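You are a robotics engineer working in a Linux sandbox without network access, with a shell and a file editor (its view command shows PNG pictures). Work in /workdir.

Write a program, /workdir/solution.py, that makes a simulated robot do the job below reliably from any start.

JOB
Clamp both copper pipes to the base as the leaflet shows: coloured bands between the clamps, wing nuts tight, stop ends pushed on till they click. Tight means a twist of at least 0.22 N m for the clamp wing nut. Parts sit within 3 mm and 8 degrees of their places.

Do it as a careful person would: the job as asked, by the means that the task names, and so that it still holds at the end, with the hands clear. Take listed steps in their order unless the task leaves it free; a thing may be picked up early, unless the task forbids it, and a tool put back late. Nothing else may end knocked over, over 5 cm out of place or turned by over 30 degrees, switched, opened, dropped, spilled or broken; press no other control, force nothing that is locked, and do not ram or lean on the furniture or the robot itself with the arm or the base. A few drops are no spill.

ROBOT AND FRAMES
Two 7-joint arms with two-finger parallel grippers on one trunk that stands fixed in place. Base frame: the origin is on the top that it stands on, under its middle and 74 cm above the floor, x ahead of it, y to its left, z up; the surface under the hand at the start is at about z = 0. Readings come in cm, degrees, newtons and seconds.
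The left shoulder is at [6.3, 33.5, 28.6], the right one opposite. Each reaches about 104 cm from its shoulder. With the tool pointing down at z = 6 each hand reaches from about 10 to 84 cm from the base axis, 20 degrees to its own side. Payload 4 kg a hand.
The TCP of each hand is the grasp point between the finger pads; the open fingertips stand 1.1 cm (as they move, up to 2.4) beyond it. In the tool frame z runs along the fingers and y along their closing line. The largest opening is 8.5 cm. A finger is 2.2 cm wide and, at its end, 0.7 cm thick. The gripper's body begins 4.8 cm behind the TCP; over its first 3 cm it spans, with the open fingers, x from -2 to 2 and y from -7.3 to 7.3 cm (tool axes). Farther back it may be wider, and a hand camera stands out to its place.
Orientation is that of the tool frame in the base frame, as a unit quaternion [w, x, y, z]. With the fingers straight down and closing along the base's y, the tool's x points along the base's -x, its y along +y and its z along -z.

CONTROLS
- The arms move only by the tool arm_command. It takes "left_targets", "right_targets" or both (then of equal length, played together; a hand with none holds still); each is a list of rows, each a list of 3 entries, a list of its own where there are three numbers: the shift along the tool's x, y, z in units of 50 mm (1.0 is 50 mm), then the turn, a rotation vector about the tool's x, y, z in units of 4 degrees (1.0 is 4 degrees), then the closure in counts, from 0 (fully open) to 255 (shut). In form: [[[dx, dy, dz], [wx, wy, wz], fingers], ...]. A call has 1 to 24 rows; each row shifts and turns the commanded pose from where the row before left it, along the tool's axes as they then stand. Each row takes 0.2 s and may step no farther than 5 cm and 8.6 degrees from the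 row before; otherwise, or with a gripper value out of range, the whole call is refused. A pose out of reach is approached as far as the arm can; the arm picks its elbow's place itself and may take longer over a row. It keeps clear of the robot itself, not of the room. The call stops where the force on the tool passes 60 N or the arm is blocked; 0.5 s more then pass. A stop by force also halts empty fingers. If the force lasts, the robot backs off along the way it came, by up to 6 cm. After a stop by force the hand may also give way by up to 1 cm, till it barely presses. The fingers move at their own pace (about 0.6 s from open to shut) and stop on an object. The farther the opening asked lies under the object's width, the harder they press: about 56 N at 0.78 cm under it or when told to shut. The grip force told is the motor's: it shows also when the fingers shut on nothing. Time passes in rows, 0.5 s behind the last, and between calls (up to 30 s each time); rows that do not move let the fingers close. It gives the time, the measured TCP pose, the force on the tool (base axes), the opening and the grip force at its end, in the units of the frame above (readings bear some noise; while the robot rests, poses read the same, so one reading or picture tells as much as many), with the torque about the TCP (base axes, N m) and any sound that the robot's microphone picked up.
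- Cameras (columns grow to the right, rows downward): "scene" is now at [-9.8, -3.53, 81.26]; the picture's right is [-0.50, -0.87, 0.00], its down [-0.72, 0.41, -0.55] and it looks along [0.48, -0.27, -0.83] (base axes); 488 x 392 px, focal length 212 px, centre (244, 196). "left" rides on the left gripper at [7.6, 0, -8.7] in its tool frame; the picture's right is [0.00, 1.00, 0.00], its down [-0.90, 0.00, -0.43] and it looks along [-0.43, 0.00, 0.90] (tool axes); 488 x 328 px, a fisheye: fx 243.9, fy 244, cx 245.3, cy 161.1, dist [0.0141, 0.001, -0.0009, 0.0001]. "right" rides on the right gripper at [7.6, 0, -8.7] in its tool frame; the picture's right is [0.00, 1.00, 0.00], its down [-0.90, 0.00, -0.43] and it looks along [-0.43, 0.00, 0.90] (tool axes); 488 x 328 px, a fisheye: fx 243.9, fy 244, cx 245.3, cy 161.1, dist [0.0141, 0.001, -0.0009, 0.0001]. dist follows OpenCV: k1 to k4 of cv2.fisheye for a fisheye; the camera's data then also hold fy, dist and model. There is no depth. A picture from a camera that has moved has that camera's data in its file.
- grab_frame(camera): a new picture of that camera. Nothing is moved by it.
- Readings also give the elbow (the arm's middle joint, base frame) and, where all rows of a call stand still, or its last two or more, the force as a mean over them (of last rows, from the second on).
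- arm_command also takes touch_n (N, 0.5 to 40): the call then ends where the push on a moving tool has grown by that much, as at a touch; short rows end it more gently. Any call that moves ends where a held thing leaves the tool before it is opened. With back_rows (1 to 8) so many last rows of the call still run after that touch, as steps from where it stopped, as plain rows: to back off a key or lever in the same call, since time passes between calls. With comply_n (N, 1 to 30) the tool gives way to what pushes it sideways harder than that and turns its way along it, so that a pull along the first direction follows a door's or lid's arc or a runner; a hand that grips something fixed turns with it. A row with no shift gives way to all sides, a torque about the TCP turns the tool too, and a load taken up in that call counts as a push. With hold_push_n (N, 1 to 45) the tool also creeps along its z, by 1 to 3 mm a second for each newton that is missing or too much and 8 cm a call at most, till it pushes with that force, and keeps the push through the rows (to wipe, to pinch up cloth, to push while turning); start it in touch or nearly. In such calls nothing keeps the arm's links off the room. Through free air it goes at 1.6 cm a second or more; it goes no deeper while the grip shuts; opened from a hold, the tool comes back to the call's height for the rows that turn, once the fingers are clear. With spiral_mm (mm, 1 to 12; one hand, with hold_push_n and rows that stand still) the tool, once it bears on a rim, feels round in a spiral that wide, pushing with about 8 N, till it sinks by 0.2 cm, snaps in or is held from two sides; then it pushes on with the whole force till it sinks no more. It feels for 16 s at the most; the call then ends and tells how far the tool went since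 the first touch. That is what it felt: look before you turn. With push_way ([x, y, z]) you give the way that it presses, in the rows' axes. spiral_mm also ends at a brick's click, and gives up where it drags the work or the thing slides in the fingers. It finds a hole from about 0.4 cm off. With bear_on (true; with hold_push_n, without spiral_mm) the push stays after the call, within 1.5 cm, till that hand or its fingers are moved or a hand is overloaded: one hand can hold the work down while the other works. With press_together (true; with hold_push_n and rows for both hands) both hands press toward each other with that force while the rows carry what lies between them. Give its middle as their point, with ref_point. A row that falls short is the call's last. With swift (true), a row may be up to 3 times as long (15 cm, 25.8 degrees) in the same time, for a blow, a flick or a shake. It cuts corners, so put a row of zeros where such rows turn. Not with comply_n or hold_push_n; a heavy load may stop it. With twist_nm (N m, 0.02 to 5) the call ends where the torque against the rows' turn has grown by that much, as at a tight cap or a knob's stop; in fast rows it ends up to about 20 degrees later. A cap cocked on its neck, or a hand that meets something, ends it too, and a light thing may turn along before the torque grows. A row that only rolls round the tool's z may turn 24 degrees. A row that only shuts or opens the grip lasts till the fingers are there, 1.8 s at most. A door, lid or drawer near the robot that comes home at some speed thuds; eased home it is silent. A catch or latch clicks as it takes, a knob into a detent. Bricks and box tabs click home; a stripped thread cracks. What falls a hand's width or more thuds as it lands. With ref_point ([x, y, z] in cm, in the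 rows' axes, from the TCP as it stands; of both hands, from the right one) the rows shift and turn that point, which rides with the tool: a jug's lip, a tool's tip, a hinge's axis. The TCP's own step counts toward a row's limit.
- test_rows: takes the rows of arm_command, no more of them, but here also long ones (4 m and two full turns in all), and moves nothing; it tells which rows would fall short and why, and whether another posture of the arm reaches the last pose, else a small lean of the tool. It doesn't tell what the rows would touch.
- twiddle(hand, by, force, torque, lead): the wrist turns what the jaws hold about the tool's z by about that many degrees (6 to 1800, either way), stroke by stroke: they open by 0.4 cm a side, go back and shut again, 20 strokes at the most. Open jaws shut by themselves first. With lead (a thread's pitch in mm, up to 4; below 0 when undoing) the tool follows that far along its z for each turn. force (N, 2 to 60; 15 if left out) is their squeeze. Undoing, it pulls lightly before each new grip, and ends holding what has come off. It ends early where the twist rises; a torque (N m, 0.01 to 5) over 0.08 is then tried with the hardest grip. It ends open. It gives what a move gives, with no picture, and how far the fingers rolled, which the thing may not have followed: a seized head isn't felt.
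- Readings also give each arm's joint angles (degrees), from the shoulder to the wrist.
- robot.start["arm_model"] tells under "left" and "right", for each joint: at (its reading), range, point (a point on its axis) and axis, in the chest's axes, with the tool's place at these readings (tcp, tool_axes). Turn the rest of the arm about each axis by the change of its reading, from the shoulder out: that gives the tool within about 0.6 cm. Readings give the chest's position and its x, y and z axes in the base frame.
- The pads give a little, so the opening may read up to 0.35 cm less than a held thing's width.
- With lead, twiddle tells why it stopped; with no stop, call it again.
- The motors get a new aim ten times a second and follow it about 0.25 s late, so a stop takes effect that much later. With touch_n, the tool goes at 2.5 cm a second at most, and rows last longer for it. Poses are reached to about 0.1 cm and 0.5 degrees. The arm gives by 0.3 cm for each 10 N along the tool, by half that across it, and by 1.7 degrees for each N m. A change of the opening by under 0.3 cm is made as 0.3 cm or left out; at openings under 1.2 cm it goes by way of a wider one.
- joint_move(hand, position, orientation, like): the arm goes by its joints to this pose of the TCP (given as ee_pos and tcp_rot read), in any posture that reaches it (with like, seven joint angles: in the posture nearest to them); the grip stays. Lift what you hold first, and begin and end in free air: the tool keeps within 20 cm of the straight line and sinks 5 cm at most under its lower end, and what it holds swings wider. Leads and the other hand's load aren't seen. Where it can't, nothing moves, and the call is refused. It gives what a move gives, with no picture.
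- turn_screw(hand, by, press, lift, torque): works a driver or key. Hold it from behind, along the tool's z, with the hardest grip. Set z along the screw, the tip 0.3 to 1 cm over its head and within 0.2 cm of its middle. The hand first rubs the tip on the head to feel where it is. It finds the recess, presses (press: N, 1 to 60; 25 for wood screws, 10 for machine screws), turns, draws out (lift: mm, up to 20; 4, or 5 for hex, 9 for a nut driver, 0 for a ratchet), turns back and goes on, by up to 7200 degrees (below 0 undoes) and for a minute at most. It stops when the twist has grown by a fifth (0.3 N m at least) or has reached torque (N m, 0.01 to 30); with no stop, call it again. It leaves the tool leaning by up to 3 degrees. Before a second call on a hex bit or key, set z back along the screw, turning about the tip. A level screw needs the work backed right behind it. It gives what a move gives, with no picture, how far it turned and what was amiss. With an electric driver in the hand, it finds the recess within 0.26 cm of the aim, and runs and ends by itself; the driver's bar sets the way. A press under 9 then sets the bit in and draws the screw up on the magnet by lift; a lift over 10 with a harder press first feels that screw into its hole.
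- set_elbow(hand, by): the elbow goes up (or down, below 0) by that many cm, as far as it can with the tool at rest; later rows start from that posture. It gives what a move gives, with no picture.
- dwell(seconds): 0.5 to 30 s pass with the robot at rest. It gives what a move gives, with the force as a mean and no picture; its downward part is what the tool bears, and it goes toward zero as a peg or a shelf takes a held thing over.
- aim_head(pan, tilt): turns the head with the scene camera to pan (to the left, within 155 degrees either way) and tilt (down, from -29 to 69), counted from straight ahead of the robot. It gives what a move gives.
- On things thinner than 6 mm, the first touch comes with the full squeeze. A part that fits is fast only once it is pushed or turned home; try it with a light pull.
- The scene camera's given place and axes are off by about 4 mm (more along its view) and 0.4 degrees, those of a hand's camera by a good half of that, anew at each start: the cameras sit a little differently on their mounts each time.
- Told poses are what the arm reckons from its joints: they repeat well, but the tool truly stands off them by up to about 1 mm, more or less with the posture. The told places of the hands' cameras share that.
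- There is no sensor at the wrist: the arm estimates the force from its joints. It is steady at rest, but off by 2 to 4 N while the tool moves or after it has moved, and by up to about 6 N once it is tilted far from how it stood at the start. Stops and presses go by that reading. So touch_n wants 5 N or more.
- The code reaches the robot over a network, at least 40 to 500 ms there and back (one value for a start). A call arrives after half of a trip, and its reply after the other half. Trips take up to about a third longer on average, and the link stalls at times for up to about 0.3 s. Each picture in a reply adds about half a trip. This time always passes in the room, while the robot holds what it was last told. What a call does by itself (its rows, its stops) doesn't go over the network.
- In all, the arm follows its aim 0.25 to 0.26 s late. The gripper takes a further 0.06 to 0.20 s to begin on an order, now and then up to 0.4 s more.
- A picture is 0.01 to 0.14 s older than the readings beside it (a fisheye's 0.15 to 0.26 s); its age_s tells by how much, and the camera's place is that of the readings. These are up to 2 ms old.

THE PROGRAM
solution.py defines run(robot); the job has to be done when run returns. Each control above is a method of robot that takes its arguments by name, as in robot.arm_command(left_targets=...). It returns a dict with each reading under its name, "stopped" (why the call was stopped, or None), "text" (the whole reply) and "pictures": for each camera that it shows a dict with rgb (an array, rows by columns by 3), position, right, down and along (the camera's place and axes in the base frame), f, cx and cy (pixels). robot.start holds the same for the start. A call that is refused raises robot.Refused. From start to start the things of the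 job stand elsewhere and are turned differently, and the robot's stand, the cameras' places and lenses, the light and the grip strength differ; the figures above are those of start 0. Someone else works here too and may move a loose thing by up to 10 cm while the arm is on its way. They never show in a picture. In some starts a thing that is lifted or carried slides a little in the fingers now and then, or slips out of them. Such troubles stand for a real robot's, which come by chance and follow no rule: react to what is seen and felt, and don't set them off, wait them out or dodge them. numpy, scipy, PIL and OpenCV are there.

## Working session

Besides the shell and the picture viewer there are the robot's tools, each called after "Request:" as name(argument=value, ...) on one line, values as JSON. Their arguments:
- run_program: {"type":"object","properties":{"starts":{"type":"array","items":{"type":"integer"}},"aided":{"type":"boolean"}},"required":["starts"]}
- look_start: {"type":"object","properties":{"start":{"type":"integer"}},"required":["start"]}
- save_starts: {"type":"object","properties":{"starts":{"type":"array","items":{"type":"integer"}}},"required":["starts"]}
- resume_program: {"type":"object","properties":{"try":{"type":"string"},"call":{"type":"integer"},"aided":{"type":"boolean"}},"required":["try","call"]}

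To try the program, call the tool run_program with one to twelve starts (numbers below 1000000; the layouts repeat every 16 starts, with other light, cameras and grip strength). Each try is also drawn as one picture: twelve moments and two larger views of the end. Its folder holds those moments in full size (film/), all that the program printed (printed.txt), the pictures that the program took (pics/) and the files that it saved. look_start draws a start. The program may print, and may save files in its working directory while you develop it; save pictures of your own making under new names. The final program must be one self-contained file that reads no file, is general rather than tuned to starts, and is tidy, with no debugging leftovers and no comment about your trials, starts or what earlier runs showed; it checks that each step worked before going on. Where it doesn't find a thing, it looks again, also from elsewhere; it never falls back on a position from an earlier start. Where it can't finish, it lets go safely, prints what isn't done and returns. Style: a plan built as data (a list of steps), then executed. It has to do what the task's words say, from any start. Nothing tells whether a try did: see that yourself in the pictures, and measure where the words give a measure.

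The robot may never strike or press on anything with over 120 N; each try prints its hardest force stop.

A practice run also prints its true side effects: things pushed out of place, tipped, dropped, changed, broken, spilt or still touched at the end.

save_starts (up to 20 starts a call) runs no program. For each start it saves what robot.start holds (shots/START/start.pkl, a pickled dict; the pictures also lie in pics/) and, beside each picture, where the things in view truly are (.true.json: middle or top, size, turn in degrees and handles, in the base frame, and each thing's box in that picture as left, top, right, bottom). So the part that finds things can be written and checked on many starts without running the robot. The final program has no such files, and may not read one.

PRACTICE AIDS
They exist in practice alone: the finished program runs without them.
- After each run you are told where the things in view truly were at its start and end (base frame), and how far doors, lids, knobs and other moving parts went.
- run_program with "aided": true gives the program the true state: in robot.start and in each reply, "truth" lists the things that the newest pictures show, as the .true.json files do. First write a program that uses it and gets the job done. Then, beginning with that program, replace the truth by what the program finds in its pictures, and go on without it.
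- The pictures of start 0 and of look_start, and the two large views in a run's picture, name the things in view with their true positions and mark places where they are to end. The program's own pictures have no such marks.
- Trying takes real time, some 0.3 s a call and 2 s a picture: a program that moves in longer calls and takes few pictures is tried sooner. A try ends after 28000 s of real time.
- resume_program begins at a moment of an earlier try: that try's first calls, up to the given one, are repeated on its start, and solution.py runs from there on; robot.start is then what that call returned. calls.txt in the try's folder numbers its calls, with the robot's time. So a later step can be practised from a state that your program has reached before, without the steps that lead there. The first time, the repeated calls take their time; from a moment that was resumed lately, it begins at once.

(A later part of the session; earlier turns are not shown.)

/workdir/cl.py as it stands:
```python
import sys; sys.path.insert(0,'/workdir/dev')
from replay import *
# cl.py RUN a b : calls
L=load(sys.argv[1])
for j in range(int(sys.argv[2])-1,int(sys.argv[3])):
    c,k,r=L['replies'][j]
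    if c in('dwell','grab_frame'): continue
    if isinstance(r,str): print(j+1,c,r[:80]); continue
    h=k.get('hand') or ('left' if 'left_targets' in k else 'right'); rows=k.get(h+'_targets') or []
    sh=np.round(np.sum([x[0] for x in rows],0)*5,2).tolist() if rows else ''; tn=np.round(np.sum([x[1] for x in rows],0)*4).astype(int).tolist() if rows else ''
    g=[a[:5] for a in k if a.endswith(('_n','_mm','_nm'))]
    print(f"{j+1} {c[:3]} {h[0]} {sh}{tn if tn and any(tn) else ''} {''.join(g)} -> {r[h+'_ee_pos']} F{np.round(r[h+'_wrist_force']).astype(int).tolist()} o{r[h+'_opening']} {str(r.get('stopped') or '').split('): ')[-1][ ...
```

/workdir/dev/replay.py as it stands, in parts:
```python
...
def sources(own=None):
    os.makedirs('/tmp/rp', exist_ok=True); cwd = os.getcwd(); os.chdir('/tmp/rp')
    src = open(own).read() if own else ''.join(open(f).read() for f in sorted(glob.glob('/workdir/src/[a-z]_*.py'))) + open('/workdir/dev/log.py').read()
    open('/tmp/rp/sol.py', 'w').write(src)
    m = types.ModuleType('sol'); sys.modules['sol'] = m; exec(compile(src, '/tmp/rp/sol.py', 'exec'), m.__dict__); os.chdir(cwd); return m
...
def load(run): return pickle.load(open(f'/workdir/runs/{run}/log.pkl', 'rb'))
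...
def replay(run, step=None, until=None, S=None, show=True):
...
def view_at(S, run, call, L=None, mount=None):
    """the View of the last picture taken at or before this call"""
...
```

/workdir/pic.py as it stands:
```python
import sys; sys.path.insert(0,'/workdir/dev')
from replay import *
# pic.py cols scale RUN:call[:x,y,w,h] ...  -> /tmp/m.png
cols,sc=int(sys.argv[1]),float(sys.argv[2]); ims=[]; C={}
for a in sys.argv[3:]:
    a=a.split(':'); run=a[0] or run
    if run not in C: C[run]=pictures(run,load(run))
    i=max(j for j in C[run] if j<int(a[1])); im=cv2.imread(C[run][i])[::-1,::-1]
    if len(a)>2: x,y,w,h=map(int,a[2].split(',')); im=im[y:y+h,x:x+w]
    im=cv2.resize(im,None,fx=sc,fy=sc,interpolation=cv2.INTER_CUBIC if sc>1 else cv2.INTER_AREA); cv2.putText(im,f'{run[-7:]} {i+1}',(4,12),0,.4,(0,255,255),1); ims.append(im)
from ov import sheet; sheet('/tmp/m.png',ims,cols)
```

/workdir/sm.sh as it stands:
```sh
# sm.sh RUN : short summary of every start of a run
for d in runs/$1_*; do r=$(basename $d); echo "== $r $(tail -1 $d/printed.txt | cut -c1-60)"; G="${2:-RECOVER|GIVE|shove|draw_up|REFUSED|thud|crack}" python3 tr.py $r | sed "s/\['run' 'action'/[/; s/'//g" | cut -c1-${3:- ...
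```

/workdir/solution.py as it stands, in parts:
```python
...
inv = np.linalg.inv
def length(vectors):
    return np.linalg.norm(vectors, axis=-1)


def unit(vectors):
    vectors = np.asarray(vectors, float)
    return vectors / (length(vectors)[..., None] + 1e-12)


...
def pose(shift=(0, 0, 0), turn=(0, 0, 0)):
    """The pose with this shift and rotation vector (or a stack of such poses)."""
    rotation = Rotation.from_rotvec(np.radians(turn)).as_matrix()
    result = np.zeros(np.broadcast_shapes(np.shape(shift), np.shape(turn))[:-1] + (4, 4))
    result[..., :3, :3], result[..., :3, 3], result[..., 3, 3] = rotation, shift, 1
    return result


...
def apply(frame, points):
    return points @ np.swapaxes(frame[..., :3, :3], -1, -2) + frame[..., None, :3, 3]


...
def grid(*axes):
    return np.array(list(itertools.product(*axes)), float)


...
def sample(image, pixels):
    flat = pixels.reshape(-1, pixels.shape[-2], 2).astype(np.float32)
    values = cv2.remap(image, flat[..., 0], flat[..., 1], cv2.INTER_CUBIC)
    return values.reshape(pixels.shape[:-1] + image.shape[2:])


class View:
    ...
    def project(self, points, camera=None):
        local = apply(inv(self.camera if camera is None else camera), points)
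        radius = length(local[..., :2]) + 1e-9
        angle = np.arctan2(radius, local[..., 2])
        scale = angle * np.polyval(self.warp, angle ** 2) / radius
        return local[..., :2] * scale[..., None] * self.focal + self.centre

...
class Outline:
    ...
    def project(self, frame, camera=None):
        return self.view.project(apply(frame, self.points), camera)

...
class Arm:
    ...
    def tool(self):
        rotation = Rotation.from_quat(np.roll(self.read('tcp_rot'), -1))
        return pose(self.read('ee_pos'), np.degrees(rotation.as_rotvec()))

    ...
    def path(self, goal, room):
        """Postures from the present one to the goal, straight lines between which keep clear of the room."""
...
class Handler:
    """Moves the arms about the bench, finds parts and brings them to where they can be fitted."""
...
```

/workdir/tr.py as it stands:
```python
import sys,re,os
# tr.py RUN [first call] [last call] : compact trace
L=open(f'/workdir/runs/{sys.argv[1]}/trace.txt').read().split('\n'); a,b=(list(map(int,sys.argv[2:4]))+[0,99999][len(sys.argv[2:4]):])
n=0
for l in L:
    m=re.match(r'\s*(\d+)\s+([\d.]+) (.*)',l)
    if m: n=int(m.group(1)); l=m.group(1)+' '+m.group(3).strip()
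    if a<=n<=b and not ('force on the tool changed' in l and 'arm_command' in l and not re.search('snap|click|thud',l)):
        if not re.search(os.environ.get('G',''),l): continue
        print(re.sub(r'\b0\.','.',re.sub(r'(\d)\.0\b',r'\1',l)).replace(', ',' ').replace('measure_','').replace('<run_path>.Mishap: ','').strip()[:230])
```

Request:
run_program(starts=[126,128,129,130,131,132,135,136,138,139,140,142])

```text
start 126: the program ran to its end; ended at 1301 s after 700 calls; force stops 0; side effects: none; picture: runs/037_start126/film.png
truly, at the start (base frame, cm): 
truly, at the end (base frame, cm): clamp shell middle [32.9, 15.6, 1.7], turned -91.0 degrees; clamp shell middle [32.9, 15.8, 3.5], turned 89.0 degrees; clamp cover plate middle [33.1, 27.6, 4.2], turned 89.0 degrees; clamp shell middle [33.1, 27.6, 1.7], turned 89.0 degrees; clamp shell middle [33.1, 27.6, 3.5], turned -91.0 degrees; clamp cover plate middle [33.0, 15.7, 4.2], turned -91.0 degrees; red banded pipe middle [31.3, 23.9, 2.6], turned 168.0 degrees; blue banded pipe middle [34.8, 19.6, 2.6], turned -11.0 degrees; clamp wing nut middle [33.2, 27.7, 5.8], turned -80.0 degrees; clamp wing nut middle [33.0, 15.7, 5.8], turned 67.0 degrees; pipe stop end middle [34.6, 6.1, 2.6], turned -106.0 degrees; pipe stop end middle [31.5, 37.4, 2.6], turned 7.0 degrees
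Done.

start 128: the program ran to its end; ended at 1412 s after 737 calls; force stops 0; side effects: none; picture: runs/037_start128/film.png
truly, at the start (base frame, cm): clamp shell middle [12.1, -13.3, 0.9], turned 170.0 degrees; clamp shell middle [21.2, 11.6, 0.9], turned -66.0 degrees; clamp cover plate middle [28.6, 2.2, 0.5], turned -2.0 degrees; clamp shell middle [33.4, -55.0, 0.9], turned -123.0 degrees; clamp shell middle [15.3, -42.8, 0.9], turned -63.0 degrees; clamp cover plate middle [20.8, -18.2, 0.5], turned 31.0 degrees; red banded pipe middle [45.6, -2.4, 1.9], turned -96.0 degrees; blue banded pipe middle [47.8, -38.0, 1.9], turned -110.0 degrees; clamp wing nut middle [34.5, 6.7, 0.6], turned -150.0 degrees; clamp wing nut middle [32.3, -43.1, 0.6], turned 5.0 degrees; pipe stop end middle [14.6, -5.9, 1.5], turned 73.0 degrees; pipe stop end middle [17.3, -29.1, 1.5], turned 124.0 degrees; red pipe holder middle [45.6, -2.1, 0.8], turned -96.0 degrees; clamp base middle [33.0, -18.0, 2.8], turned -90.0 degrees; grey parts bin middle [64.0, -66.0, 3.0], turned -90.0 degrees; pipe run leaflet middle [67.2, -21.6, 13.3], turned -94.0 degrees
truly, at the end (base frame, cm): clamp shell middle [32.7, -11.7, 1.7], turned 90.0 degrees; clamp shell middle [32.7, -23.6, 3.5], turned -90.0 degrees; clamp cover plate middle [32.7, -11.6, 4.2], turned 89.0 degrees; clamp shell middle [32.7, -23.6, 1.7], turned -90.0 degrees; clamp shell middle [32.7, -11.6, 3.5], turned 90.0 degrees; clamp cover plate middle [32.7, -23.5, 4.2], turned 89.0 degrees; red banded pipe middle [30.9, -15.4, 2.6], turned 172.0 degrees; blue banded pipe middle [34.5, -19.8, 2.6], turned -8.0 degrees; clamp wing nut middle [32.8, -11.6, 5.8], turned -166.0 degrees;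 clamp wing nut middle [32.7, -23.6, 5.8], turned -68.0 degrees; pipe stop end middle [31.0, -1.9, 2.6], turned 23.0 degrees; pipe stop end middle [34.4, -33.3, 2.6], turned -118.0 degrees; blue pipe holder middle [47.7, -38.3, 0.8], turned -110.0 degrees
lay the red pipe in the shells: stopped in row 4 (left hand): the held thing left the tool; the commanded pose is now the measured one
Done.

start 129: the program ran to its end; ended at 1490 s after 705 calls; force stops 0; side effects: none; picture: runs/037_start129/film.png
truly, at the start (base frame, cm): clamp shell middle [21.7, 44.3, 0.9], turned 112.0 degrees; clamp shell middle [14.7, 54.8, 0.9], turned -65.0 degrees; clamp cover plate middle [20.1, 18.8, 0.5], turned -159.0 degrees; clamp shell middle [29.5, 5.3, 0.9], turned 7.0 degrees; clamp shell middle [14.1, -10.2, 0.9], turned -67.0 degrees; clamp cover plate middle [55.4, 14.7, 0.5], turned 166.0 degrees; red banded pipe middle [46.3, 41.9, 1.9], turned -105.0 degrees; blue banded pipe middle [44.9, 2.6, 1.9], turned -87.0 degrees; clamp wing nut middle [33.3, 55.6, 0.6], turned 112.0 degrees; clamp wing nut middle [39.9, -18.6, 0.6], turned 36.0 degrees; pipe stop end middle [34.4, 40.7, 1.5], turned 116.0 degrees; pipe stop end middle [11.4, 15.7, 1.5], turned 116.0 degrees; blue pipe holder middle [44.9, 2.3, 0.8], turned -87.0 degrees; red pipe holder middle [46.4, 42.2, 0.8], turned -105.0 degrees; black parts bin middle [64.0, 70.0, 3.0], turned -90.0 degrees; clamp base middle [33.0, 22.0, 2.8], turned -90.0 degrees
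truly, at the end (base frame, cm): clamp shell middle [33.0, 27.6, 1.7], turned -90.0 degrees; clamp shell middle [33.0, 27.6, 3.5], turned 90.0 degrees; clamp cover plate middle [33.0, 15.6, 4.2], turned -90.0 degrees; clamp shell middle [33.0, 15.6, 1.7], turned 90.0 degrees; clamp shell middle [33.0, 15.7, 3.5], turned 90.0 degrees; clamp cover plate middle [33.1, 27.5, 4.2], turned -90.0 degrees; red banded pipe middle [31.2, 23.6, 2.6], turned 180.0 degrees; blue banded pipe middle [34.8, 19.3, 2.6], turned 9.0 degrees; clamp wing nut middle [33.0, 27.6, 5.8], turned -162.0 degrees; clamp wing nut middle [33.0, 15.6, 5.8], turned -83.0 degrees; pipe stop end middle [31.2, 37.2, 2.6], turned -75.0 degrees; pipe stop end middle [34.7, 5.8, 2.6], turned 113.0 degrees; red pipe holder middle [46.4, 42.2, 0.8], turned -105.0 degrees
Done.

start 130: the program ran to its end; ended at 1426 s after 746 calls; force stops 0; side effects: none; picture: runs/037_start130/film.png
truly, at the start (base frame, cm): 
truly, at the end (base frame, cm): clamp shell middle [27.9, 0.8, 1.7], turned -90.0 degrees; clamp shell middle [27.9, 0.7, 3.5], turned -90.0 degrees; clamp cover plate middle [28.0, 12.8, 4.2], turned 89.0 degrees; clamp shell middle [27.9, 12.7, 1.7], turned 90.0 degrees; clamp shell middle [27.9, 12.8, 3.5], turned 90.0 degrees; clamp cover plate middle [28.0, 0.7, 4.2], turned -89.0 degrees; red banded pipe middle [26.1, 8.8, 2.6], turned -172.0 degrees; blue banded pipe middle [29.7, 4.4, 2.6], turned 9.0 degrees; clamp wing nut middle [28.0, 0.7, 5.8], turned 94.0 degrees; clamp wing nut middle [28.0, 12.7, 5.8], turned -167.0 degrees; pipe stop end middle [29.7, -9.1, 2.6], turned -91.0 degrees; pipe stop end middle [26.1, 22.3, 2.6], turned -179.0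 degrees; black parts bin middle [59.0, 55.0, 3.0], turned -90.0 degrees
Done.

start 131: the program ran to its end; ended at 1658 s after 783 calls; force stops 0; side effects: none; picture: runs/037_start131/film.png
truly, at the start (base frame, cm): clamp shell middle [10.9, 14.7, 0.9], turned 4.0 degrees; clamp shell middle [22.1, 37.1, 0.9], turned -109.0 degrees; clamp cover plate middle [29.3, 56.5, 0.5], turned 93.0 degrees; clamp shell middle [24.9, -2.5, 0.9], turned -37.0 degrees; clamp shell middle [23.3, -15.6, 0.9], turned -51.0 degrees; clamp cover plate middle [4.6, -14.4, 0.5], turned 159.0 degrees; red banded pipe middle [40.4, 34.4, 1.9], turned -101.0 degrees; blue banded pipe middle [42.4, 0.3, 1.9], turned -81.0 degrees; clamp wing nut middle [33.3, 44.9, 0.6], turned 77.0 degrees; clamp wing nut middle [31.9, -0.3, 0.6], turned -114.0 degrees; pipe stop end middle [13.1, 25.9, 1.5], turned 112.0 degrees; pipe stop end middle [17.5, 0.6, 1.5], turned 94.0 degrees; black parts bin middle [59.0, 65.0, 3.0], turned -90.0 degrees; blue pipe holder middle [42.5, 0.0, 0.8], turned -81.0 degrees; red pipe holder middle [40.5, 34.7, 0.8], turned -101.0 degrees; clamp base middle [28.0, 17.0, 2.8], turned -90.0 degrees
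truly, at the end (base frame, cm): clamp shell middle [28.0, 22.9, 1.7], turned 91.0 degrees; clamp shell middle [28.2, 10.8, 3.5], turned -89.0 degrees; clamp cover plate middle [28.1, 23.0, 4.2], turned -89.0 degrees; clamp shell middle [28.2, 10.9, 1.7], turned -89.0 degrees; clamp shell middle [28.0, 22.8, 3.5], turned -89.0 degrees; clamp cover plate middle [28.2, 10.9, 4.2], turned 91.0 degrees; red banded pipe middle [26.3, 19.0, 2.6], turned 171.0 degrees; blue banded pipe middle [30.0, 14.7, 2.6], turned -6.0 degrees; clamp wing nut middle [28.3, 10.9, 5.8], turned -114.0 degrees; clamp wing nut middle [28.1, 22.9, 5.8], turned 12.0 degrees; pipe stop end middle [30.1, 1.2, 2.6], turned -116.0 degrees; pipe stop end middle [26.1, 32.6, 2.6], turned -177.0 degrees; red pipe holder middle [40.5, 34.7, 0.8], turned -100.0 degrees; black parts bin middle [59.0, 65.0, 3.0], turned -90.0 degrees
Done.

start 132: the program ran to its end; ended at 1703 s after 796 calls; force stops 0; side effects: none; picture: runs/037_start132/film.png
truly, at the start (base frame, cm): 
truly, at the end (base frame, cm): clamp shell middle [32.7, -23.5, 1.7], turned 91.0 degrees; clamp shell middle [32.5, -11.5, 3.5], turned 91.0 degrees; clamp cover plate middle [32.6, -11.6, 4.2], turned -89.0 degrees; clamp shell middle [32.5, -11.5, 1.7], turned 91.0 degrees; clamp shell middle [32.7, -23.5, 3.5], turned 91.0 degrees; clamp cover plate middle [32.7, -23.5, 4.2], turned 91.0 degrees; red banded pipe middle [30.8, -15.5, 2.6], turned -170.0 degrees; blue banded pipe middle [34.5, -19.6, 2.6], turned 10.0 degrees; clamp wing nut middle [32.7, -23.6, 5.8], turned -172.0 degrees; clamp wing nut middle [32.5, -11.6, 5.8], turned -25.0 degrees; pipe stop end middle [30.6, -2.0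, 2.6], turned 22.0 degrees; pipe stop end middle [34.7, -33.1, 2.6], turned 139.0 degrees; blue pipe holder middle [48.5, -37.4, 0.8], turned -83.0 degrees
Done.

start 135: the program ran to its end; ended at 1992 s after 990 calls; force stops 0; side effects: none; picture: runs/037_start135/film.png
truly, at the start (base frame, cm): 
truly, at the end (base frame, cm): clamp shell middle [33.3, 28.5, 3.5], turned 93.0 degrees; clamp shell middle [33.9, 16.4, 3.5], turned 93.0 degrees; clamp cover plate middle [33.3, 28.5, 4.2], turned -87.0 degrees; clamp shell middle [33.3, 28.6, 1.7], turned 93.0 degrees; clamp shell middle [33.9, 16.5, 1.7], turned -87.0 degrees; clamp cover plate middle [33.9, 16.6, 4.2], turned 93.0 degrees; red banded pipe middle [31.7, 24.7, 2.6], turned -171.0 degrees; blue banded pipe middle [35.5, 20.3, 2.6], turned 9.0 degrees; clamp wing nut middle [33.9, 16.5, 5.8], turned -118.0 degrees; clamp wing nut middle [33.3, 28.5, 5.8], turned -111.0 degrees; pipe stop end middle [36.2, 6.8, 2.6], turned -147.0 degrees; pipe stop end middle [30.9, 38.2, 2.6], turned -30.0 degrees; red pipe holder middle [46.7, 37.0, 0.8], turned -93.0 degrees
put a lower shell on stud 1: the fingers did not close on the clamp shell as they should
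lay the red pipe in the shells: the red pipe cannot be taken as it lies
push a stop end onto the blue pipe: the stop end does not go to its place
Done.

start 136: the program ran to its end; ended at 1552 s after 766 calls; force stops 0; side effects: none; picture: runs/037_start136/film.png
truly, at the start (base frame, cm): 
truly, at the end (base frame, cm): clamp shell middle [32.6, -10.9, 1.7], turned 91.0 degrees; clamp shell middle [32.6, -11.0, 3.5], turned 91.0 degrees; clamp cover plate middle [32.7, -10.9, 4.2], turned -89.0 degrees; clamp shell middle [32.8, -22.9, 1.7], turned 91.0 degrees; clamp shell middle [32.8, -22.9, 3.5], turned 91.0 degrees; clamp cover plate middle [32.9, -22.9, 4.2], turned 90.0 degrees; red banded pipe middle [30.9, -14.8, 2.6], turned 174.0 degrees; blue banded pipe middle [34.5, -19.1, 2.6], turned -6.0 degrees; clamp wing nut middle [32.6, -10.9, 5.8], turned 125.0 degrees; clamp wing nut middle [32.9, -22.9, 5.8], turned -95.0 degrees; pipe stop end middle [30.7, -1.2, 2.6], turned 57.0 degrees; pipe stop end middle [34.7, -32.6, 2.6], turned 111.0 degrees; blue pipe holder middle [45.5, -37.0, 0.8], turned -90.0 degrees
Done.

start 138: the program ran to its end; ended at 1564 s after 806 calls; force stops 0; side effects: none; picture: runs/037_start138/film.png
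truly, at the start (base frame, cm): 
truly, at the end (base frame, cm): clamp shell middle [32.5, -13.4, 1.7], turned 88.0 degrees; clamp shell middle [32.5, -13.4, 3.5], turned -92.0 degrees; clamp cover plate middle [32.6, -13.3, 4.2], turned -91.0 degrees; clamp shell middle [32.9, -1.5, 1.7], turned -92.0 degrees; clamp shell middle [32.9, -1.3, 3.5], turned 88.0 degrees; clamp cover plate middle [32.9, -1.3, 4.2], turned 88.0 degrees; red banded pipe middle [31.0, -5.2, 2.6], turned -180.0 degrees; blue banded pipe middle [34.5, -9.5, 2.6], turned 0.0 degrees; clamp wing nut middle [32.6, -13.4, 5.8], turned -124.0 degrees; clamp wing nut middle [32.9, -1.4, 5.8], turned -168.0 degrees; pipe stop end middle [31.4, 8.3, 2.6], turned 170.0 degrees; pipe stop end middle [34.1, -23.0, 2.6], turned 133.0 degrees; scrap tray middle [30.0, 96.0, 1.5], turned -90.0 degrees
Done.

start 139: the program ran to its end; ended at 1430 s after 750 calls; force stops 0; side effects: none; picture: runs/037_start139/film.png
truly, at the start (base frame, cm): 
truly, at the end (base frame, cm): clamp shell middle [33.0, 15.9, 1.7], turned -90.0 degrees; clamp shell middle [33.1, 27.9, 3.5], turned 90.0 degrees; clamp cover plate middle [33.2, 27.8, 4.2], turned -90.0 degrees; clamp shell middle [33.1, 27.9, 1.7], turned 90.0 degrees; clamp shell middle [33.0, 15.9, 3.5], turned 90.0 degrees; clamp cover plate middle [33.0, 15.9, 4.2], turned -91.0 degrees; red banded pipe middle [31.3, 24.2, 2.6], turned 175.0 degrees; blue banded pipe middle [34.9, 19.7, 2.6], turned -3.0 degrees; clamp wing nut middle [33.1, 27.9, 5.8], turned -168.0 degrees; clamp wing nut middle [33.1, 15.9, 5.8], turned 80.0 degrees; pipe stop end middle [34.8, 6.2, 2.6], turned -77.0 degrees; pipe stop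 end middle [31.4, 37.7, 2.6], turned -39.0 degrees
put a cover plate on stud 1: the fingers did not close on the cover plate as they should
Done.

start 140: the program ran to its end; ended at 1545 s after 778 calls; force stops 0; side effects: none; picture: runs/037_start140/film.png
truly, at the start (base frame, cm): 
truly, at the end (base frame, cm): clamp shell middle [27.8, 12.8, 1.7], turned 90.0 degrees; clamp shell middle [27.8, 12.9, 3.5], turned 90.0 degrees; clamp cover plate middle [27.9, 0.9, 4.2], turned -89.0 degrees; clamp shell middle [27.9, 0.9, 1.7], turned -90.0 degrees; clamp shell middle [27.9, 0.9, 3.5], turned 90.0 degrees; clamp cover plate middle [27.8, 12.9, 4.2], turned 90.0 degrees; red banded pipe middle [26.0, 9.0, 2.6], turned -179.0 degrees; blue banded pipe middle [29.7, 4.6, 2.6], turned 2.0 degrees; clamp wing nut middle [27.8, 12.8, 5.8], turned -165.0 degrees; clamp wing nut middle [27.9, 0.8, 5.8], turned -75.0 degrees; pipe stop end middle [29.8, -8.9, 2.6], turned 29.0 degrees; pipe stop end middle [26.0, 22.5, 2.6], turned -180.0 degrees; black parts bin middle [59.0, 55.0, 3.0], turned -90.0 degrees
Done.

start 142: the program ran to its end; ended at 1330 s after 710 calls; force stops 0; side effects: none; picture: runs/037_start142/film.png
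truly, at the start (base frame, cm): 
truly, at the end (base frame, cm): clamp shell middle [32.8, 15.8, 1.7], turned -90.0 degrees; clamp shell middle [32.9, 28.0, 3.5], turned 90.0 degrees; clamp cover plate middle [32.9, 28.0, 4.2], turned 89.0 degrees; clamp shell middle [32.9, 27.9, 1.7], turned 89.0 degrees; clamp shell middle [32.8, 15.9, 3.5], turned -90.0 degrees; clamp cover plate middle [32.8, 15.9, 4.2], turned -91.0 degrees; red banded pipe middle [31.0, 24.1, 2.6], turned 170.0 degrees; blue banded pipe middle [34.6, 19.6, 2.6], turned -9.0 degrees; clamp wing nut middle [32.9, 27.9, 5.8], turned -86.0 degrees; clamp wing nut middle [32.8, 15.9, 5.8], turned 59.0 degrees; pipe stop end middle [34.5, 6.1, 2.6], turned 157.0 degrees; pipe stop end middle [31.1, 37.6, 2.6], turned 26.0 degrees
Done.
```

```bash
cd /workdir; ls runs/037_start135; sh sm.sh 037 'RECOVER|GIVE|REFUSED|thud|crack|reseat|fitted False|search|draw_up False' 170
```

```text
calls.txt
film
film.png
log.pkl
pics
printed.txt
solution.py
trace.txt
== 037_start126 Done.
== 037_start128 Done.
165 RECOVER stopped in row 4 (left hand): the held thing left the tool; the commanded pose is now the measured one [ put_on fetch take lift move play send]
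175 search red pipe True
== 037_start129 Done.
== 037_start130 Done.
== 037_start131 Done.
217 reseat done
== 037_start132 Done.
410 REFUSED joint_move it found no way there; nothing moved
== 037_start135 Done.
84 RECOVER the fingers did not close on the clamp shell as they should [ put_on fetch take grab fail]
207 RECOVER the red pipe cannot be taken as it lies [ put_on fetch take]
254 reseat done
359 REFUSED joint_move it found no way there; nothing moved
895 RECOVER the stop end does not go to its place [ push_on feel_in]
910 fitted False [0 0 0][0 0 0] s0.66
918 fitted False [0 0 0][0 0 0] s0.59
926 fitted False [0 0 0][0 0 0] s0.59
== 037_start136 Done.
== 037_start138 Done.
460 draw_up False free -.03 .14 .15 .18 .11 .21 .19 .29 .28 .31 .28 .34 .32 .17 .16 o1.57 q[71 33 50 128 -44 38 -48]
646 draw_up False free -.21 .15 .17 .11 .07 .06 .12 -.05 -.11 -.07 -.04 .01 .03 .08 .1 o1.57 q[61 36 12 106 -12 39 -5]
== 037_start139 Done.
282 RECOVER the fingers did not close on the cover plate as they should [ put_on fetch take grab fail]
381 REFUSED joint_move it found no way there; nothing moved
== 037_start140 Done.
== 037_start142 Done.
185 reseat done
```

```bash
cd /workdir; G='' python3 tr.py 037_start135 150 260 | cut -c1-160; echo ...; python3 tr.py 037_start135 760 990 | cut -c1-190
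```

```text
153 feel_in [.06 0 -.04][0 0 0] F[-2 -1 1] q[59 51 -3 81 3 48 27]
157 base [0 .04 -.06][0 0 0] s0.99 at [32.92 22.02 -.02]
157 fitted True [.07 -.02 0][-.3 0 .1] s0.96
157 STEP 2 put a lower shell on stud 2 cpu 52
157 choose shell [23.1 6.6 .9] up[0 0 1] .96
161 inspect right shell [23.2 6.6 .9] up[0 0 1] .98 moved [.1 .3]
166 take right lean 0 open 6.7 q[65 30 -1 105 0 45 52] final
170 held [-.09 .09 -.07][.1 0 -.2] s0.9 at [32.77 28.06 10.96]
170 base [.04 -.14 -.01][0 0 0] s0.99 at [32.96 21.88 -.03]
177 held [-.01 .02 -.01][-.1 0 .2] s0.86 at [32.93 27.88 7.07]
177 base [-.01 0 .07][0 0 0] s0.99 at [32.95 21.88 .04]
179 feel_in [-.02 .02 .02][-.2 -.1 -.1] F[-2 0 1] q[67 65 2 50 -2 66 -155]
183 base [-.01 .1 -.03][0 0 0] s0.98 at [32.94 21.98 .01]
183 fitted True [-.02 -.06 0][.6 0 0] s0.98
183 STEP 3 clear the way for the pipes cpu 59
191 inspect left plate [38.9 41.9 .5] up[0 0 1] .88 moved [.2 .7]
198 take left lean 15 open 7.52 q[-10 30 -1 109 9 56 20] stage [36 56 0]
203 set_down plate [36 56 .5] up[0 0 1] .70
203 STEP 4 lay the red pipe in the shells cpu 61
203 choose pipe [46.6 34.3 1.9] up[0 0 1] .90
207 inspect left pipe [46.6 35.3 1.2] up[0 0 1] .80 moved [1.2 .4]
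207 RECOVER the red pipe cannot be taken as it lies ['run' 'action' 'put_on' 'fetch' 'take']
210 STEP 4 lay the red pipe in the shells cpu 63
210 choose pipe [46.6 35.3 1.2] up[0 0 1] .63
213 inspect left pipe [46.5 34.4 1.9] up[0 0 1] .74 moved [1.2 .6]
217 inspect left pipe [46.6 34.4 1.9] up[0 0 1] .85 moved [.1 0]
224 take left lean 15 open 2.16 q[9 27 -1 109 21 48 68] final
227 held [-.04 .06 -.03][.2 0 -.3] s0.9 at [31.01 21.95 11.43]
227 base [.08 .01 .01][0 0 -.1] s0.98 at [33.02 21.99 .02]
235 held [0 -.01 0][0 0 0] s0.9 at [31.2 21.98 4.63]
235 base [-.02 -.14 .06][0 0 0] s0.95 at [33 21.85 .08]
241 feel_in [-.03 0 0][0 .2 .1] F[-2 2 -1] q[39 32 2 130 21 30 34] cpu 3
245 base [.02 .13 -.07][0 0 0] s0.96 at [33.02 21.98 .01]
245 fitted True [-.06 -.2 0][.4 0 0] s0.97
254 reseat done
258 base [-.01 0 .01][0 0 0] s0.95 at [33.01 21.98 .02]
258 fitted True [-.04 .04 0][.5 0 0] s0.98
258 STEP 5 lay the blue pipe in the shells cpu 71
258 choose pipe [45.1 7.4 1.2] up[0 0 1] .80
...
766 touch_end [30.93 8.76 3.76][-127 -127 0] F[-1 -1 2] q[58 43 -2 98 2 38 29]
769 held [.08 .03 .06][-.2 0 .2] s0.89 at [30.88 40.23 11.49]
769 fitted True [.07 0 0][0 0 -.2] s0.92
774 held [.18 -.03 -.17][.2 -1 .5] s0.81 at [31.12 40.26 2.81]
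774 fitted True [.09 0 0][0 0 .5] s0.83
777 feel_in [-.03 1.61 .14][.1 -.1 .3] F[-2 0 1] q[-39 33 -9 135 -23 23 141] cpu 3
786 * arm_command None snap
787 shove True 39.7:6/-1 39.6:11/-1 39:11/-2 38.9:16/-2 38.7:19/-4 38.5:23/-7 38.2:25/-10 38:28/-13 37.4:23/-14 37.5:2/-12
791 STEP 16 see the stop end home on the red pipe cpu 157
799 base [.03 -.67 -.05][0 0 -1.2] s0.95 at [33 21.19 -.05]
799 fitted True [-.13 .28 0][0 .1 .5] s0.86
799 STEP 17 push a stop end onto the blue pipe cpu 160
799 choose end [25.2 38 1.5] up[0 0 1] .89
808 inspect right end [25.3 38.1 1.6] up[0 0 1] .84 moved [.1 2.8]
813 take right lean 15 open 3.02 q[76 57 1 49 0 59 -5] final
820 touch_end [34.97 34.32 4][-126 128 0] F[-2 1 0] q[-4 29 -2 135 4 16 90]
823 held [-.07 -.12 -.3][1.3 -14.2 1.3] s0.73 at [34.43 2.56 11.78]
823 fitted True [-.11 0 0][0 0 0] s0.93
832 held [.03 -.03 .02][-.1 0 .1] s0.76 at [34.48 2.71 2.62]
832 fitted True [.02 0 0][0 0 0] s0.81
844 held [-.16 -.06 -.04][1.2 -2.8 .9] s0.84 at [34.5 2.51 11.44]
844 fitted True [.07 0 0][0 0 1.3] s0.85
853 held [0 .04 0][-.1 0 .1] s0.74 at [35.02 2.69 2.6]
853 fitted True [.06 0 0][0 0 0] s0.9
862 held [.01 -.01 .01][-.5 0 .6] s0.7 at [35.05 2.69 11.53]
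862 fitted True [.16 0 0][0 0 1.4] s0.76
868 held [.08 -.02 .06][.2 0 -.3] s0.76 at [35.7 2.77 2.63]
868 fitted True [.03 0 0][0 0 -.1] s0.78
879 held [-.05 .01 -.04][0 0 0] s0.72 at [35.71 2.6 11.51]
879 fitted True [.07 0 0][0 0 .4] s0.74
885 held [-.04 -.02 -.03][-.1 0 .1] s0.72 at [35.89 2.65 2.64]
885 fitted True [0 0 0][0 0 .1] s0.77
895 RECOVER the stop end does not go to its place ['run' 'action' 'push_on' 'feel_in']
903 set_down end [19 7 1.5] up[0 0 1] .70
903 STEP 17 push a stop end onto the blue pipe cpu 175
910 base [.25 .88 .11][0 0 .6] s0.89 at [33.54 21.98 .11]
910 fitted False [0 0 0][0 0 0] s0.66
918 base [-.1 .14 -.19][0 0 -.2] s0.98 at [33.44 22.11 -.08]
918 fitted False [0 0 0][0 0 0] s0.59
926 base [.07 0 .06][0 0 0] s0.98 at [33.51 22.12 -.02]
926 fitted False [0 0 0][0 0 0] s0.59
926 choose end [19 7 1.5] up[0 0 1] .70
934 inspect right end [18.2 7 1.5] up[0 0 1] .94 moved [.8 179.2]
938 inspect right end [18.2 7 1.6] up[0 0 1] .91 moved [0 .4]
943 take right lean 0 open 3.02 q[74 27 2 107 -1 45 -70] final cpu 3
948 touch_end [34.71 35.2 3.94][130 -124 0] F[-2 2 0] q[-6 29 -1 136 3 15 89]
951 held [.08 -.08 .06][-.1 0 .2] s0.83 at [36.16 3.76 11.55]
951 fitted True [-.15 0 0][0 0 0] s0.92
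960 held [.08 .02 -.1][.1 -.1 .2] s0.73 at [36.17 3.86 2.77]
960 fitted True [0 0 0][0 0 .2] s0.82
966 feel_in [.05 -1.71 .05][0 .2 0] F[-2 -2 3] q[49 43 -4 98 3 39 40] cpu 3
975 * arm_command None snap
976 shove True 4.8:-7/2 5:-9/2 5.4:-10/2 5.5:-15/2 5.6:-20/3 5.7:-24/6 5.9:-26/9 6.3:-28/15 6.7:-26/15 6.7:-2/13
980 STEP 18 see the stop end home on the blue pipe cpu 192
988 base [.18 .26 .1][0 0 .4] s0.9 at [33.54 22.36 .1]
988 fitted True [-.06 -.27 0][.1 -.3 -.3] s0.87
988 STEP 19 take the hands away cpu 194
990 END cpu 194
```

```bash
cd /workdir; python3 pic.py 4 2 037_start135:808:150,60,180,150 :823:150,60,180,150 :832:150,60,180,150 :844:150,60,180,150 :853:150,60,180,150 :868:150,60,180,150 :951:150,60,180,150 :960:150,60,180,150; python3 cl.py 037_start135 808 842 | cut -c1-200
```

```text
809 arm r [-1.41 -0.04 4.59][-1 0 3]  -> [24.89 36.92 6.14] F[-1 -1 2] o4.43  
810 arm r [-0.01 0.05 3.39] touch -> [25.31 37.71 2.92] F[-1 -1 2] o4.43  
811 arm r [-0.03 -0.1 0.05]  -> [25.22 37.67 2.89] F[-1 -1 2] o4.43  
812 arm r [0 0 0.0]  -> [25.21 37.69 2.92] F[-1 -1 2] o3.02  
813 arm r [2.52 -0.01 -9.68]  -> [25.05 37.7 12.92] F[0 0 1] o3.02  
814 joi r   -> [32.4 21.18 12.72] F[-2 -1 3] o3.02  
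815 joi r   -> [34.55 2.29 12.89] F[-2 -1 1] o3.02  
816 arm l [0 0 0.0]  -> [28.0 62.0 30.03] F[-2 0 -1] o0.68  
817 joi l   -> [35.99 49.42 20.0] F[-2 0 0] o0.68  
818 joi l   -> [34.93 35.14 12.0] F[-1 1 0] o0.68  
819 arm l [0 -0.03 8.01] touch -> [34.97 35.29 4.01] F[-2 0 0] o0.68  
820 arm l [1.88 0.02 0.02] touch -> [34.97 34.32 4.0] F[-2 1 0] o0.68 the force on the tool cha 
821 arm r [-0.02 0.04 -0.05]  -> [34.55 2.32 12.88] F[-3 -1 1] o3.02  
824 arm r [-0.25 0.03 0.25][-1 14 -1]  -> [34.57 2.11 12.56] F[-1 0 -1] o3.02  
825 arm r [-4.25 -0.26 7.85] touch -> [34.67 2.16 3.56] F[-3 -2 1] o3.02  
826 arm r [0.04 -0.09 -0.06]  -> [34.66 2.12 3.65] F[-3 -2 2] o3.02  
827 arm r [0.03 -0.08 0.04]  -> [34.56 2.13 3.62] F[-2 -3 2] o3.02  
828 arm r [0.04 0.02 0.01]  -> [34.48 2.18 3.58] F[-3 -5 3] o3.02  
829 arm r [0.01 0.1 -0.04]  -> [34.52 2.18 3.6] F[-4 -3 1] o3.02  
830 arm r [0 0.06 -0.03]  -> [34.59 2.16 3.63] F[-4 -4 2] o3.02  
833 arm r [-0.02 0.05 -0.02][1 0 0]  -> [34.65 2.14 3.69] F[-3 -3 2] o3.02  
834 arm r [-0.04 -0.01 0.04]  -> [34.73 2.16 3.67] F[-2 -2 2] o3.02  
835 arm r [-0.04 -0.09 0.01]  -> [34.68 2.14 3.65] F[-2 -2 2] o3.02  
836 arm r [-0.02 -0.04 0.01]  -> [34.59 2.13 3.56] F[-3 -1 3] o3.02  
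837 arm r [0.04 0.05 -0.06]  -> [34.7 2.15 3.65] F[-3 -1 1] o3.02  
838 arm r [3.05 -0.01 1.68] touch -> [34.65 2.19 3.62] F[-3 -2 2] o3.02 the force on the tool cha 
839 arm r [0 0 0.0] hold_spira -> [34.77 2.47 3.63] F[-5 -9 2] o3.02  
840 arm r [-0.3 0 -0.16]  -> [34.82 2.44 3.74] F[-3 -2 -1] o3.02  
841 joi r   -> [34.22 0.82 4.1] F[-2 0 1] o3.02  
842 joi r   -> [34.66 2.15 12.54] F[-2 -1 1] o3.02  
```

View /tmp/m.png

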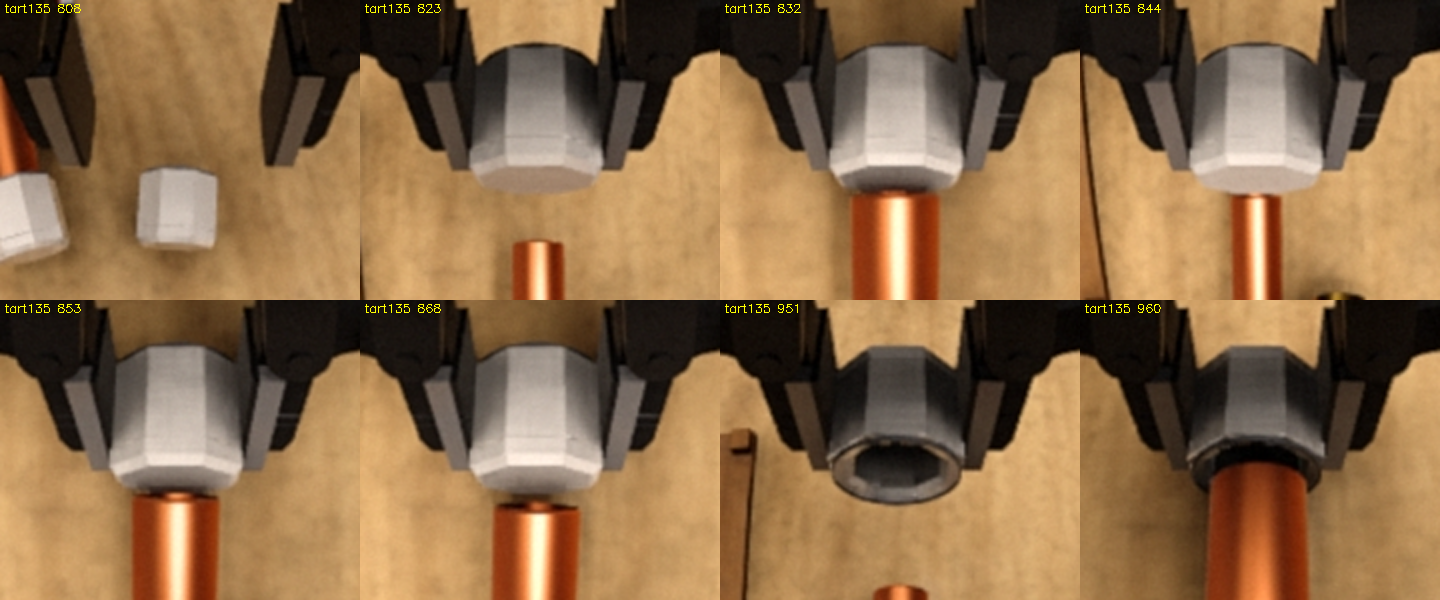

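```bash
cd /workdir; cat > dev/t23.py <<'E'
import sys,io,contextlib,re,glob,os; sys.path.insert(0,'/workdir/dev')
from replay import *
def stat(S,view,frame):
    eye = S.apply(S.inv(frame), view.camera[None, :3, 3])[0]
    end, across = np.sign(eye[0]), np.linspace(-1.2, 1.2, 25)
    a=S.unit(eye - 1.42 * end * S.X)[0] * end
    spots = S.grid([1.42 * end], across, across); spots = spots[S.length(spots[:, 1:] * (1, 1.35)) < 1.21]
    light = np.log(np.maximum(S.sample(view.rgb, view.project(S.apply(frame, spots))).sum(-1), 0) + 10)
    terms = np.c_[spots, spots[:, 2] ** 2]
    return int(end), round(float(a),2), round(float(np.std(light - terms @ np.linalg.lstsq(terms, light, rcond=None)[0])),3)
for run in sys.argv[1:]:
    L=load(run); out=[]
    for step in (15,17):
        if step+1 not in L['states']: continue
        S=sources(f'/workdir/runs/{run}/solution.py'); S.OUT=io.StringIO()
        f=S.Handler.measure_held
        def g(s,arm,view,f=f,S=S):
            f(s,arm,view)
            if arm.held.kind is S.CAP: out.append(f'h{S.CALLS[0]}{stat(S,view,view.tool@arm.held.pose)}'.replace(' ',''))
        S.Handler.measure_held=g
        f2=S.Handler.inspect
        def g2(s,arm,part,f2=f2,S=S):
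            r=f2(s,arm,part)
            if r.kind is S.CAP: out.append(f'I{S.CALLS[0]}{stat(S,view_at(S,run,S.CALLS[0],L),r.pose)}{"flip" if r.pose[:3,0]@part.pose[:3,0]<0 else ""}'.replace(' ',''))
            return r
        S.Handler.inspect=g2
        with contextlib.redirect_stdout(io.StringIO()): replay(run,step,L['states'][step+1]['call'],S,False)
    print(run,*out,flush=True)
E
R=$(ls runs | grep -E '^03[57]_'); (python3 dev/t23.py $(echo "$R" | head -11) > /tmp/o1 2>&1 &  python3 dev/t23.py $(echo "$R" | tail -11) > /tmp/o2 2>&1; wait); cat /tmp/o1 /tmp/o2
```

```text
035_start104 I632(-1,0.41,0.194) h647(-1,0.54,0.259) h652(-1,0.54,0.349) I714(-1,0.64,0.297) h721(-1,0.73,0.383) I735(-1,0.39,0.16) h751(-1,0.51,0.227) h760(-1,0.51,0.209)
035_start106 I762(-1,0.62,0.25) h777(-1,0.73,0.246) h785(-1,0.73,0.315) I815(-1,0.62,0.299) h832(-1,0.74,0.541) h838(-1,0.78,0.607) h845(-1,0.78,0.575)
035_start115
035_start116 I617(-1,0.39,0.171) h630(-1,0.5,0.206) h635(-1,0.5,0.256) I677(1,0.38,0.016) h685(1,0.5,0.013) I700(-1,0.62,0.197) h716(-1,0.73,0.316) h725(-1,0.73,0.524)
035_start117 I599(1,0.81,0.012) h606(1,0.9,0.008) I615(-1,0.14,0.065) h631(-1,0.3,0.136) h640(-1,0.3,0.292) I703(-1,0.63,0.263) h718(-1,0.74,0.285) h727(-1,0.74,0.695)
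035_start118 I609(-1,0.38,0.134) h623(-1,0.51,0.202) h632(-1,0.51,0.225) I664(-1,0.13,0.121) h684(-1,0.24,0.196) h692(-1,0.24,0.153)
035_start121 I626(-1,0.15,0.078) h642(-1,0.24,0.156) h651(-1,0.24,0.212) I676(1,0.94,0.01) h683(1,0.99,0.022) I698(-1,0.13,0.074) h712(-1,0.25,0.151) h719(-1,0.25,0.188)
035_start125 I623(-1,0.14,0.059) h639(-1,0.26,0.172) h648(-1,0.26,0.15) I712(-1,0.62,0.276) h730(-1,0.73,0.432) h739(-1,0.73,0.666)
035_start126
035_start127 I641(-1,0.13,0.145) h661(-1,0.26,0.21) h666(-1,0.26,0.265) I691(-1,0.94,0.553) h699(-1,0.98,0.649) I713(-1,0.12,0.045) h727(-1,0.26,0.173) h732(-1,0.26,0.104)
037_start126 I586(-1,0.13,0.09) h605(-1,0.36,0.141) h614(-1,0.36,0.117) I649(-1,0.62,0.246) h664(-1,0.74,0.331) h673(-1,0.73,0.551)
037_start128 I617(-1,0.4,0.194) h632(-1,0.53,0.217) h641(-1,0.53,0.25) I671(1,0.94,0.018) h679(1,0.99,0.039) I689(-1,0.39,0.153) h705(-1,0.53,0.261) h710(-1,0.53,0.342)
037_start129 I605(-1,0.39,0.201) h623(-1,0.54,0.167) h630(-1,0.54,0.208) I658(-1,0.38,0.174) h672(-1,0.51,0.223) h681(-1,0.51,0.289)
037_start130 I639(-1,0.14,0.066) h654(-1,0.25,0.21) h663(-1,0.25,0.184) I699(-1,0.64,0.288) h714(-1,0.75,0.494) h719(-1,0.75,0.725)
037_start131 I645(-1,0.37,0.134) h663(-1,0.5,0.21) h671(-1,0.5,0.336) I701(-1,0.61,0.213) h716(-1,0.75,0.354) h725(-1,0.75,0.627)
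037_start132 I662(-1,0.39,0.186) h676(-1,0.52,0.267) h681(-1,0.53,0.284) I712(1,0.93,0.016)flip I719(1,0.39,0.021) h726(1,0.53,0.007) I741(-1,0.61,0.247) h759(-1,0.73,0.36) h768(-1,0.73,0.609)
037_start135 I753(-1,0.14,0.113) h769(-1,0.27,0.148) h774(-1,0.25,0.122) I808(-1,0.12,0.044) h823(-1,0.03,0.064) h832(-1,0.03,0.099) h844(-1,-0.01,0.036) h853(-1,-0.01,0.084) h862(-1,-0.01,0.048) h868(-1,-0.02,0.069) h879(-1,-0.01,0.043) h885(-1,-0.01,0.076) I934(1,0.35,0.02)flip I938(-1,0.38,0.336) h951(-1,0.51,0.303) h960(-1,0.5,0.425)
037_start136 I612(-1,0.39,0.149) h626(-1,0.52,0.169) h635(-1,0.53,0.214) I664(-1,0.94,0.548) h671(-1,0.98,0.565) I681(-1,0.61,0.592) h697(-1,0.72,0.553) h702(-1,0.72,0.732)
037_start138 I667(-1,0.62,0.216) h681(-1,0.74,0.276) h687(-1,0.74,0.287) I721(-1,0.38,0.273) h737(-1,0.51,0.485) h743(-1,0.51,0.344)
037_start139 I632(-1,0.13,0.098) h648(-1,0.27,0.178) h653(-1,0.26,0.41) I682(-1,0.94,0.516) h689(-1,0.99,0.641) I704(-1,0.61,0.331) h717(-1,0.74,0.377) h723(-1,0.74,0.564)
037_start140 I684(1,0.39,0.023) h699(1,0.53,0.007) h704(1,0.53,0.01) I732(-1,0.4,0.229) h747(-1,0.54,0.27) h753(-1,0.54,0.239)
037_start142 I575(1,0.38,0.018)flip I579(1,0.39,0.022) h586(1,0.52,0.006) I600(-1,0.15,0.07) h616(-1,0.28,0.181) h625(-1,0.28,0.191) I658(-1,0.62,0.341) h672(-1,0.74,0.384) h681(-1,0.74,0.602)
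```

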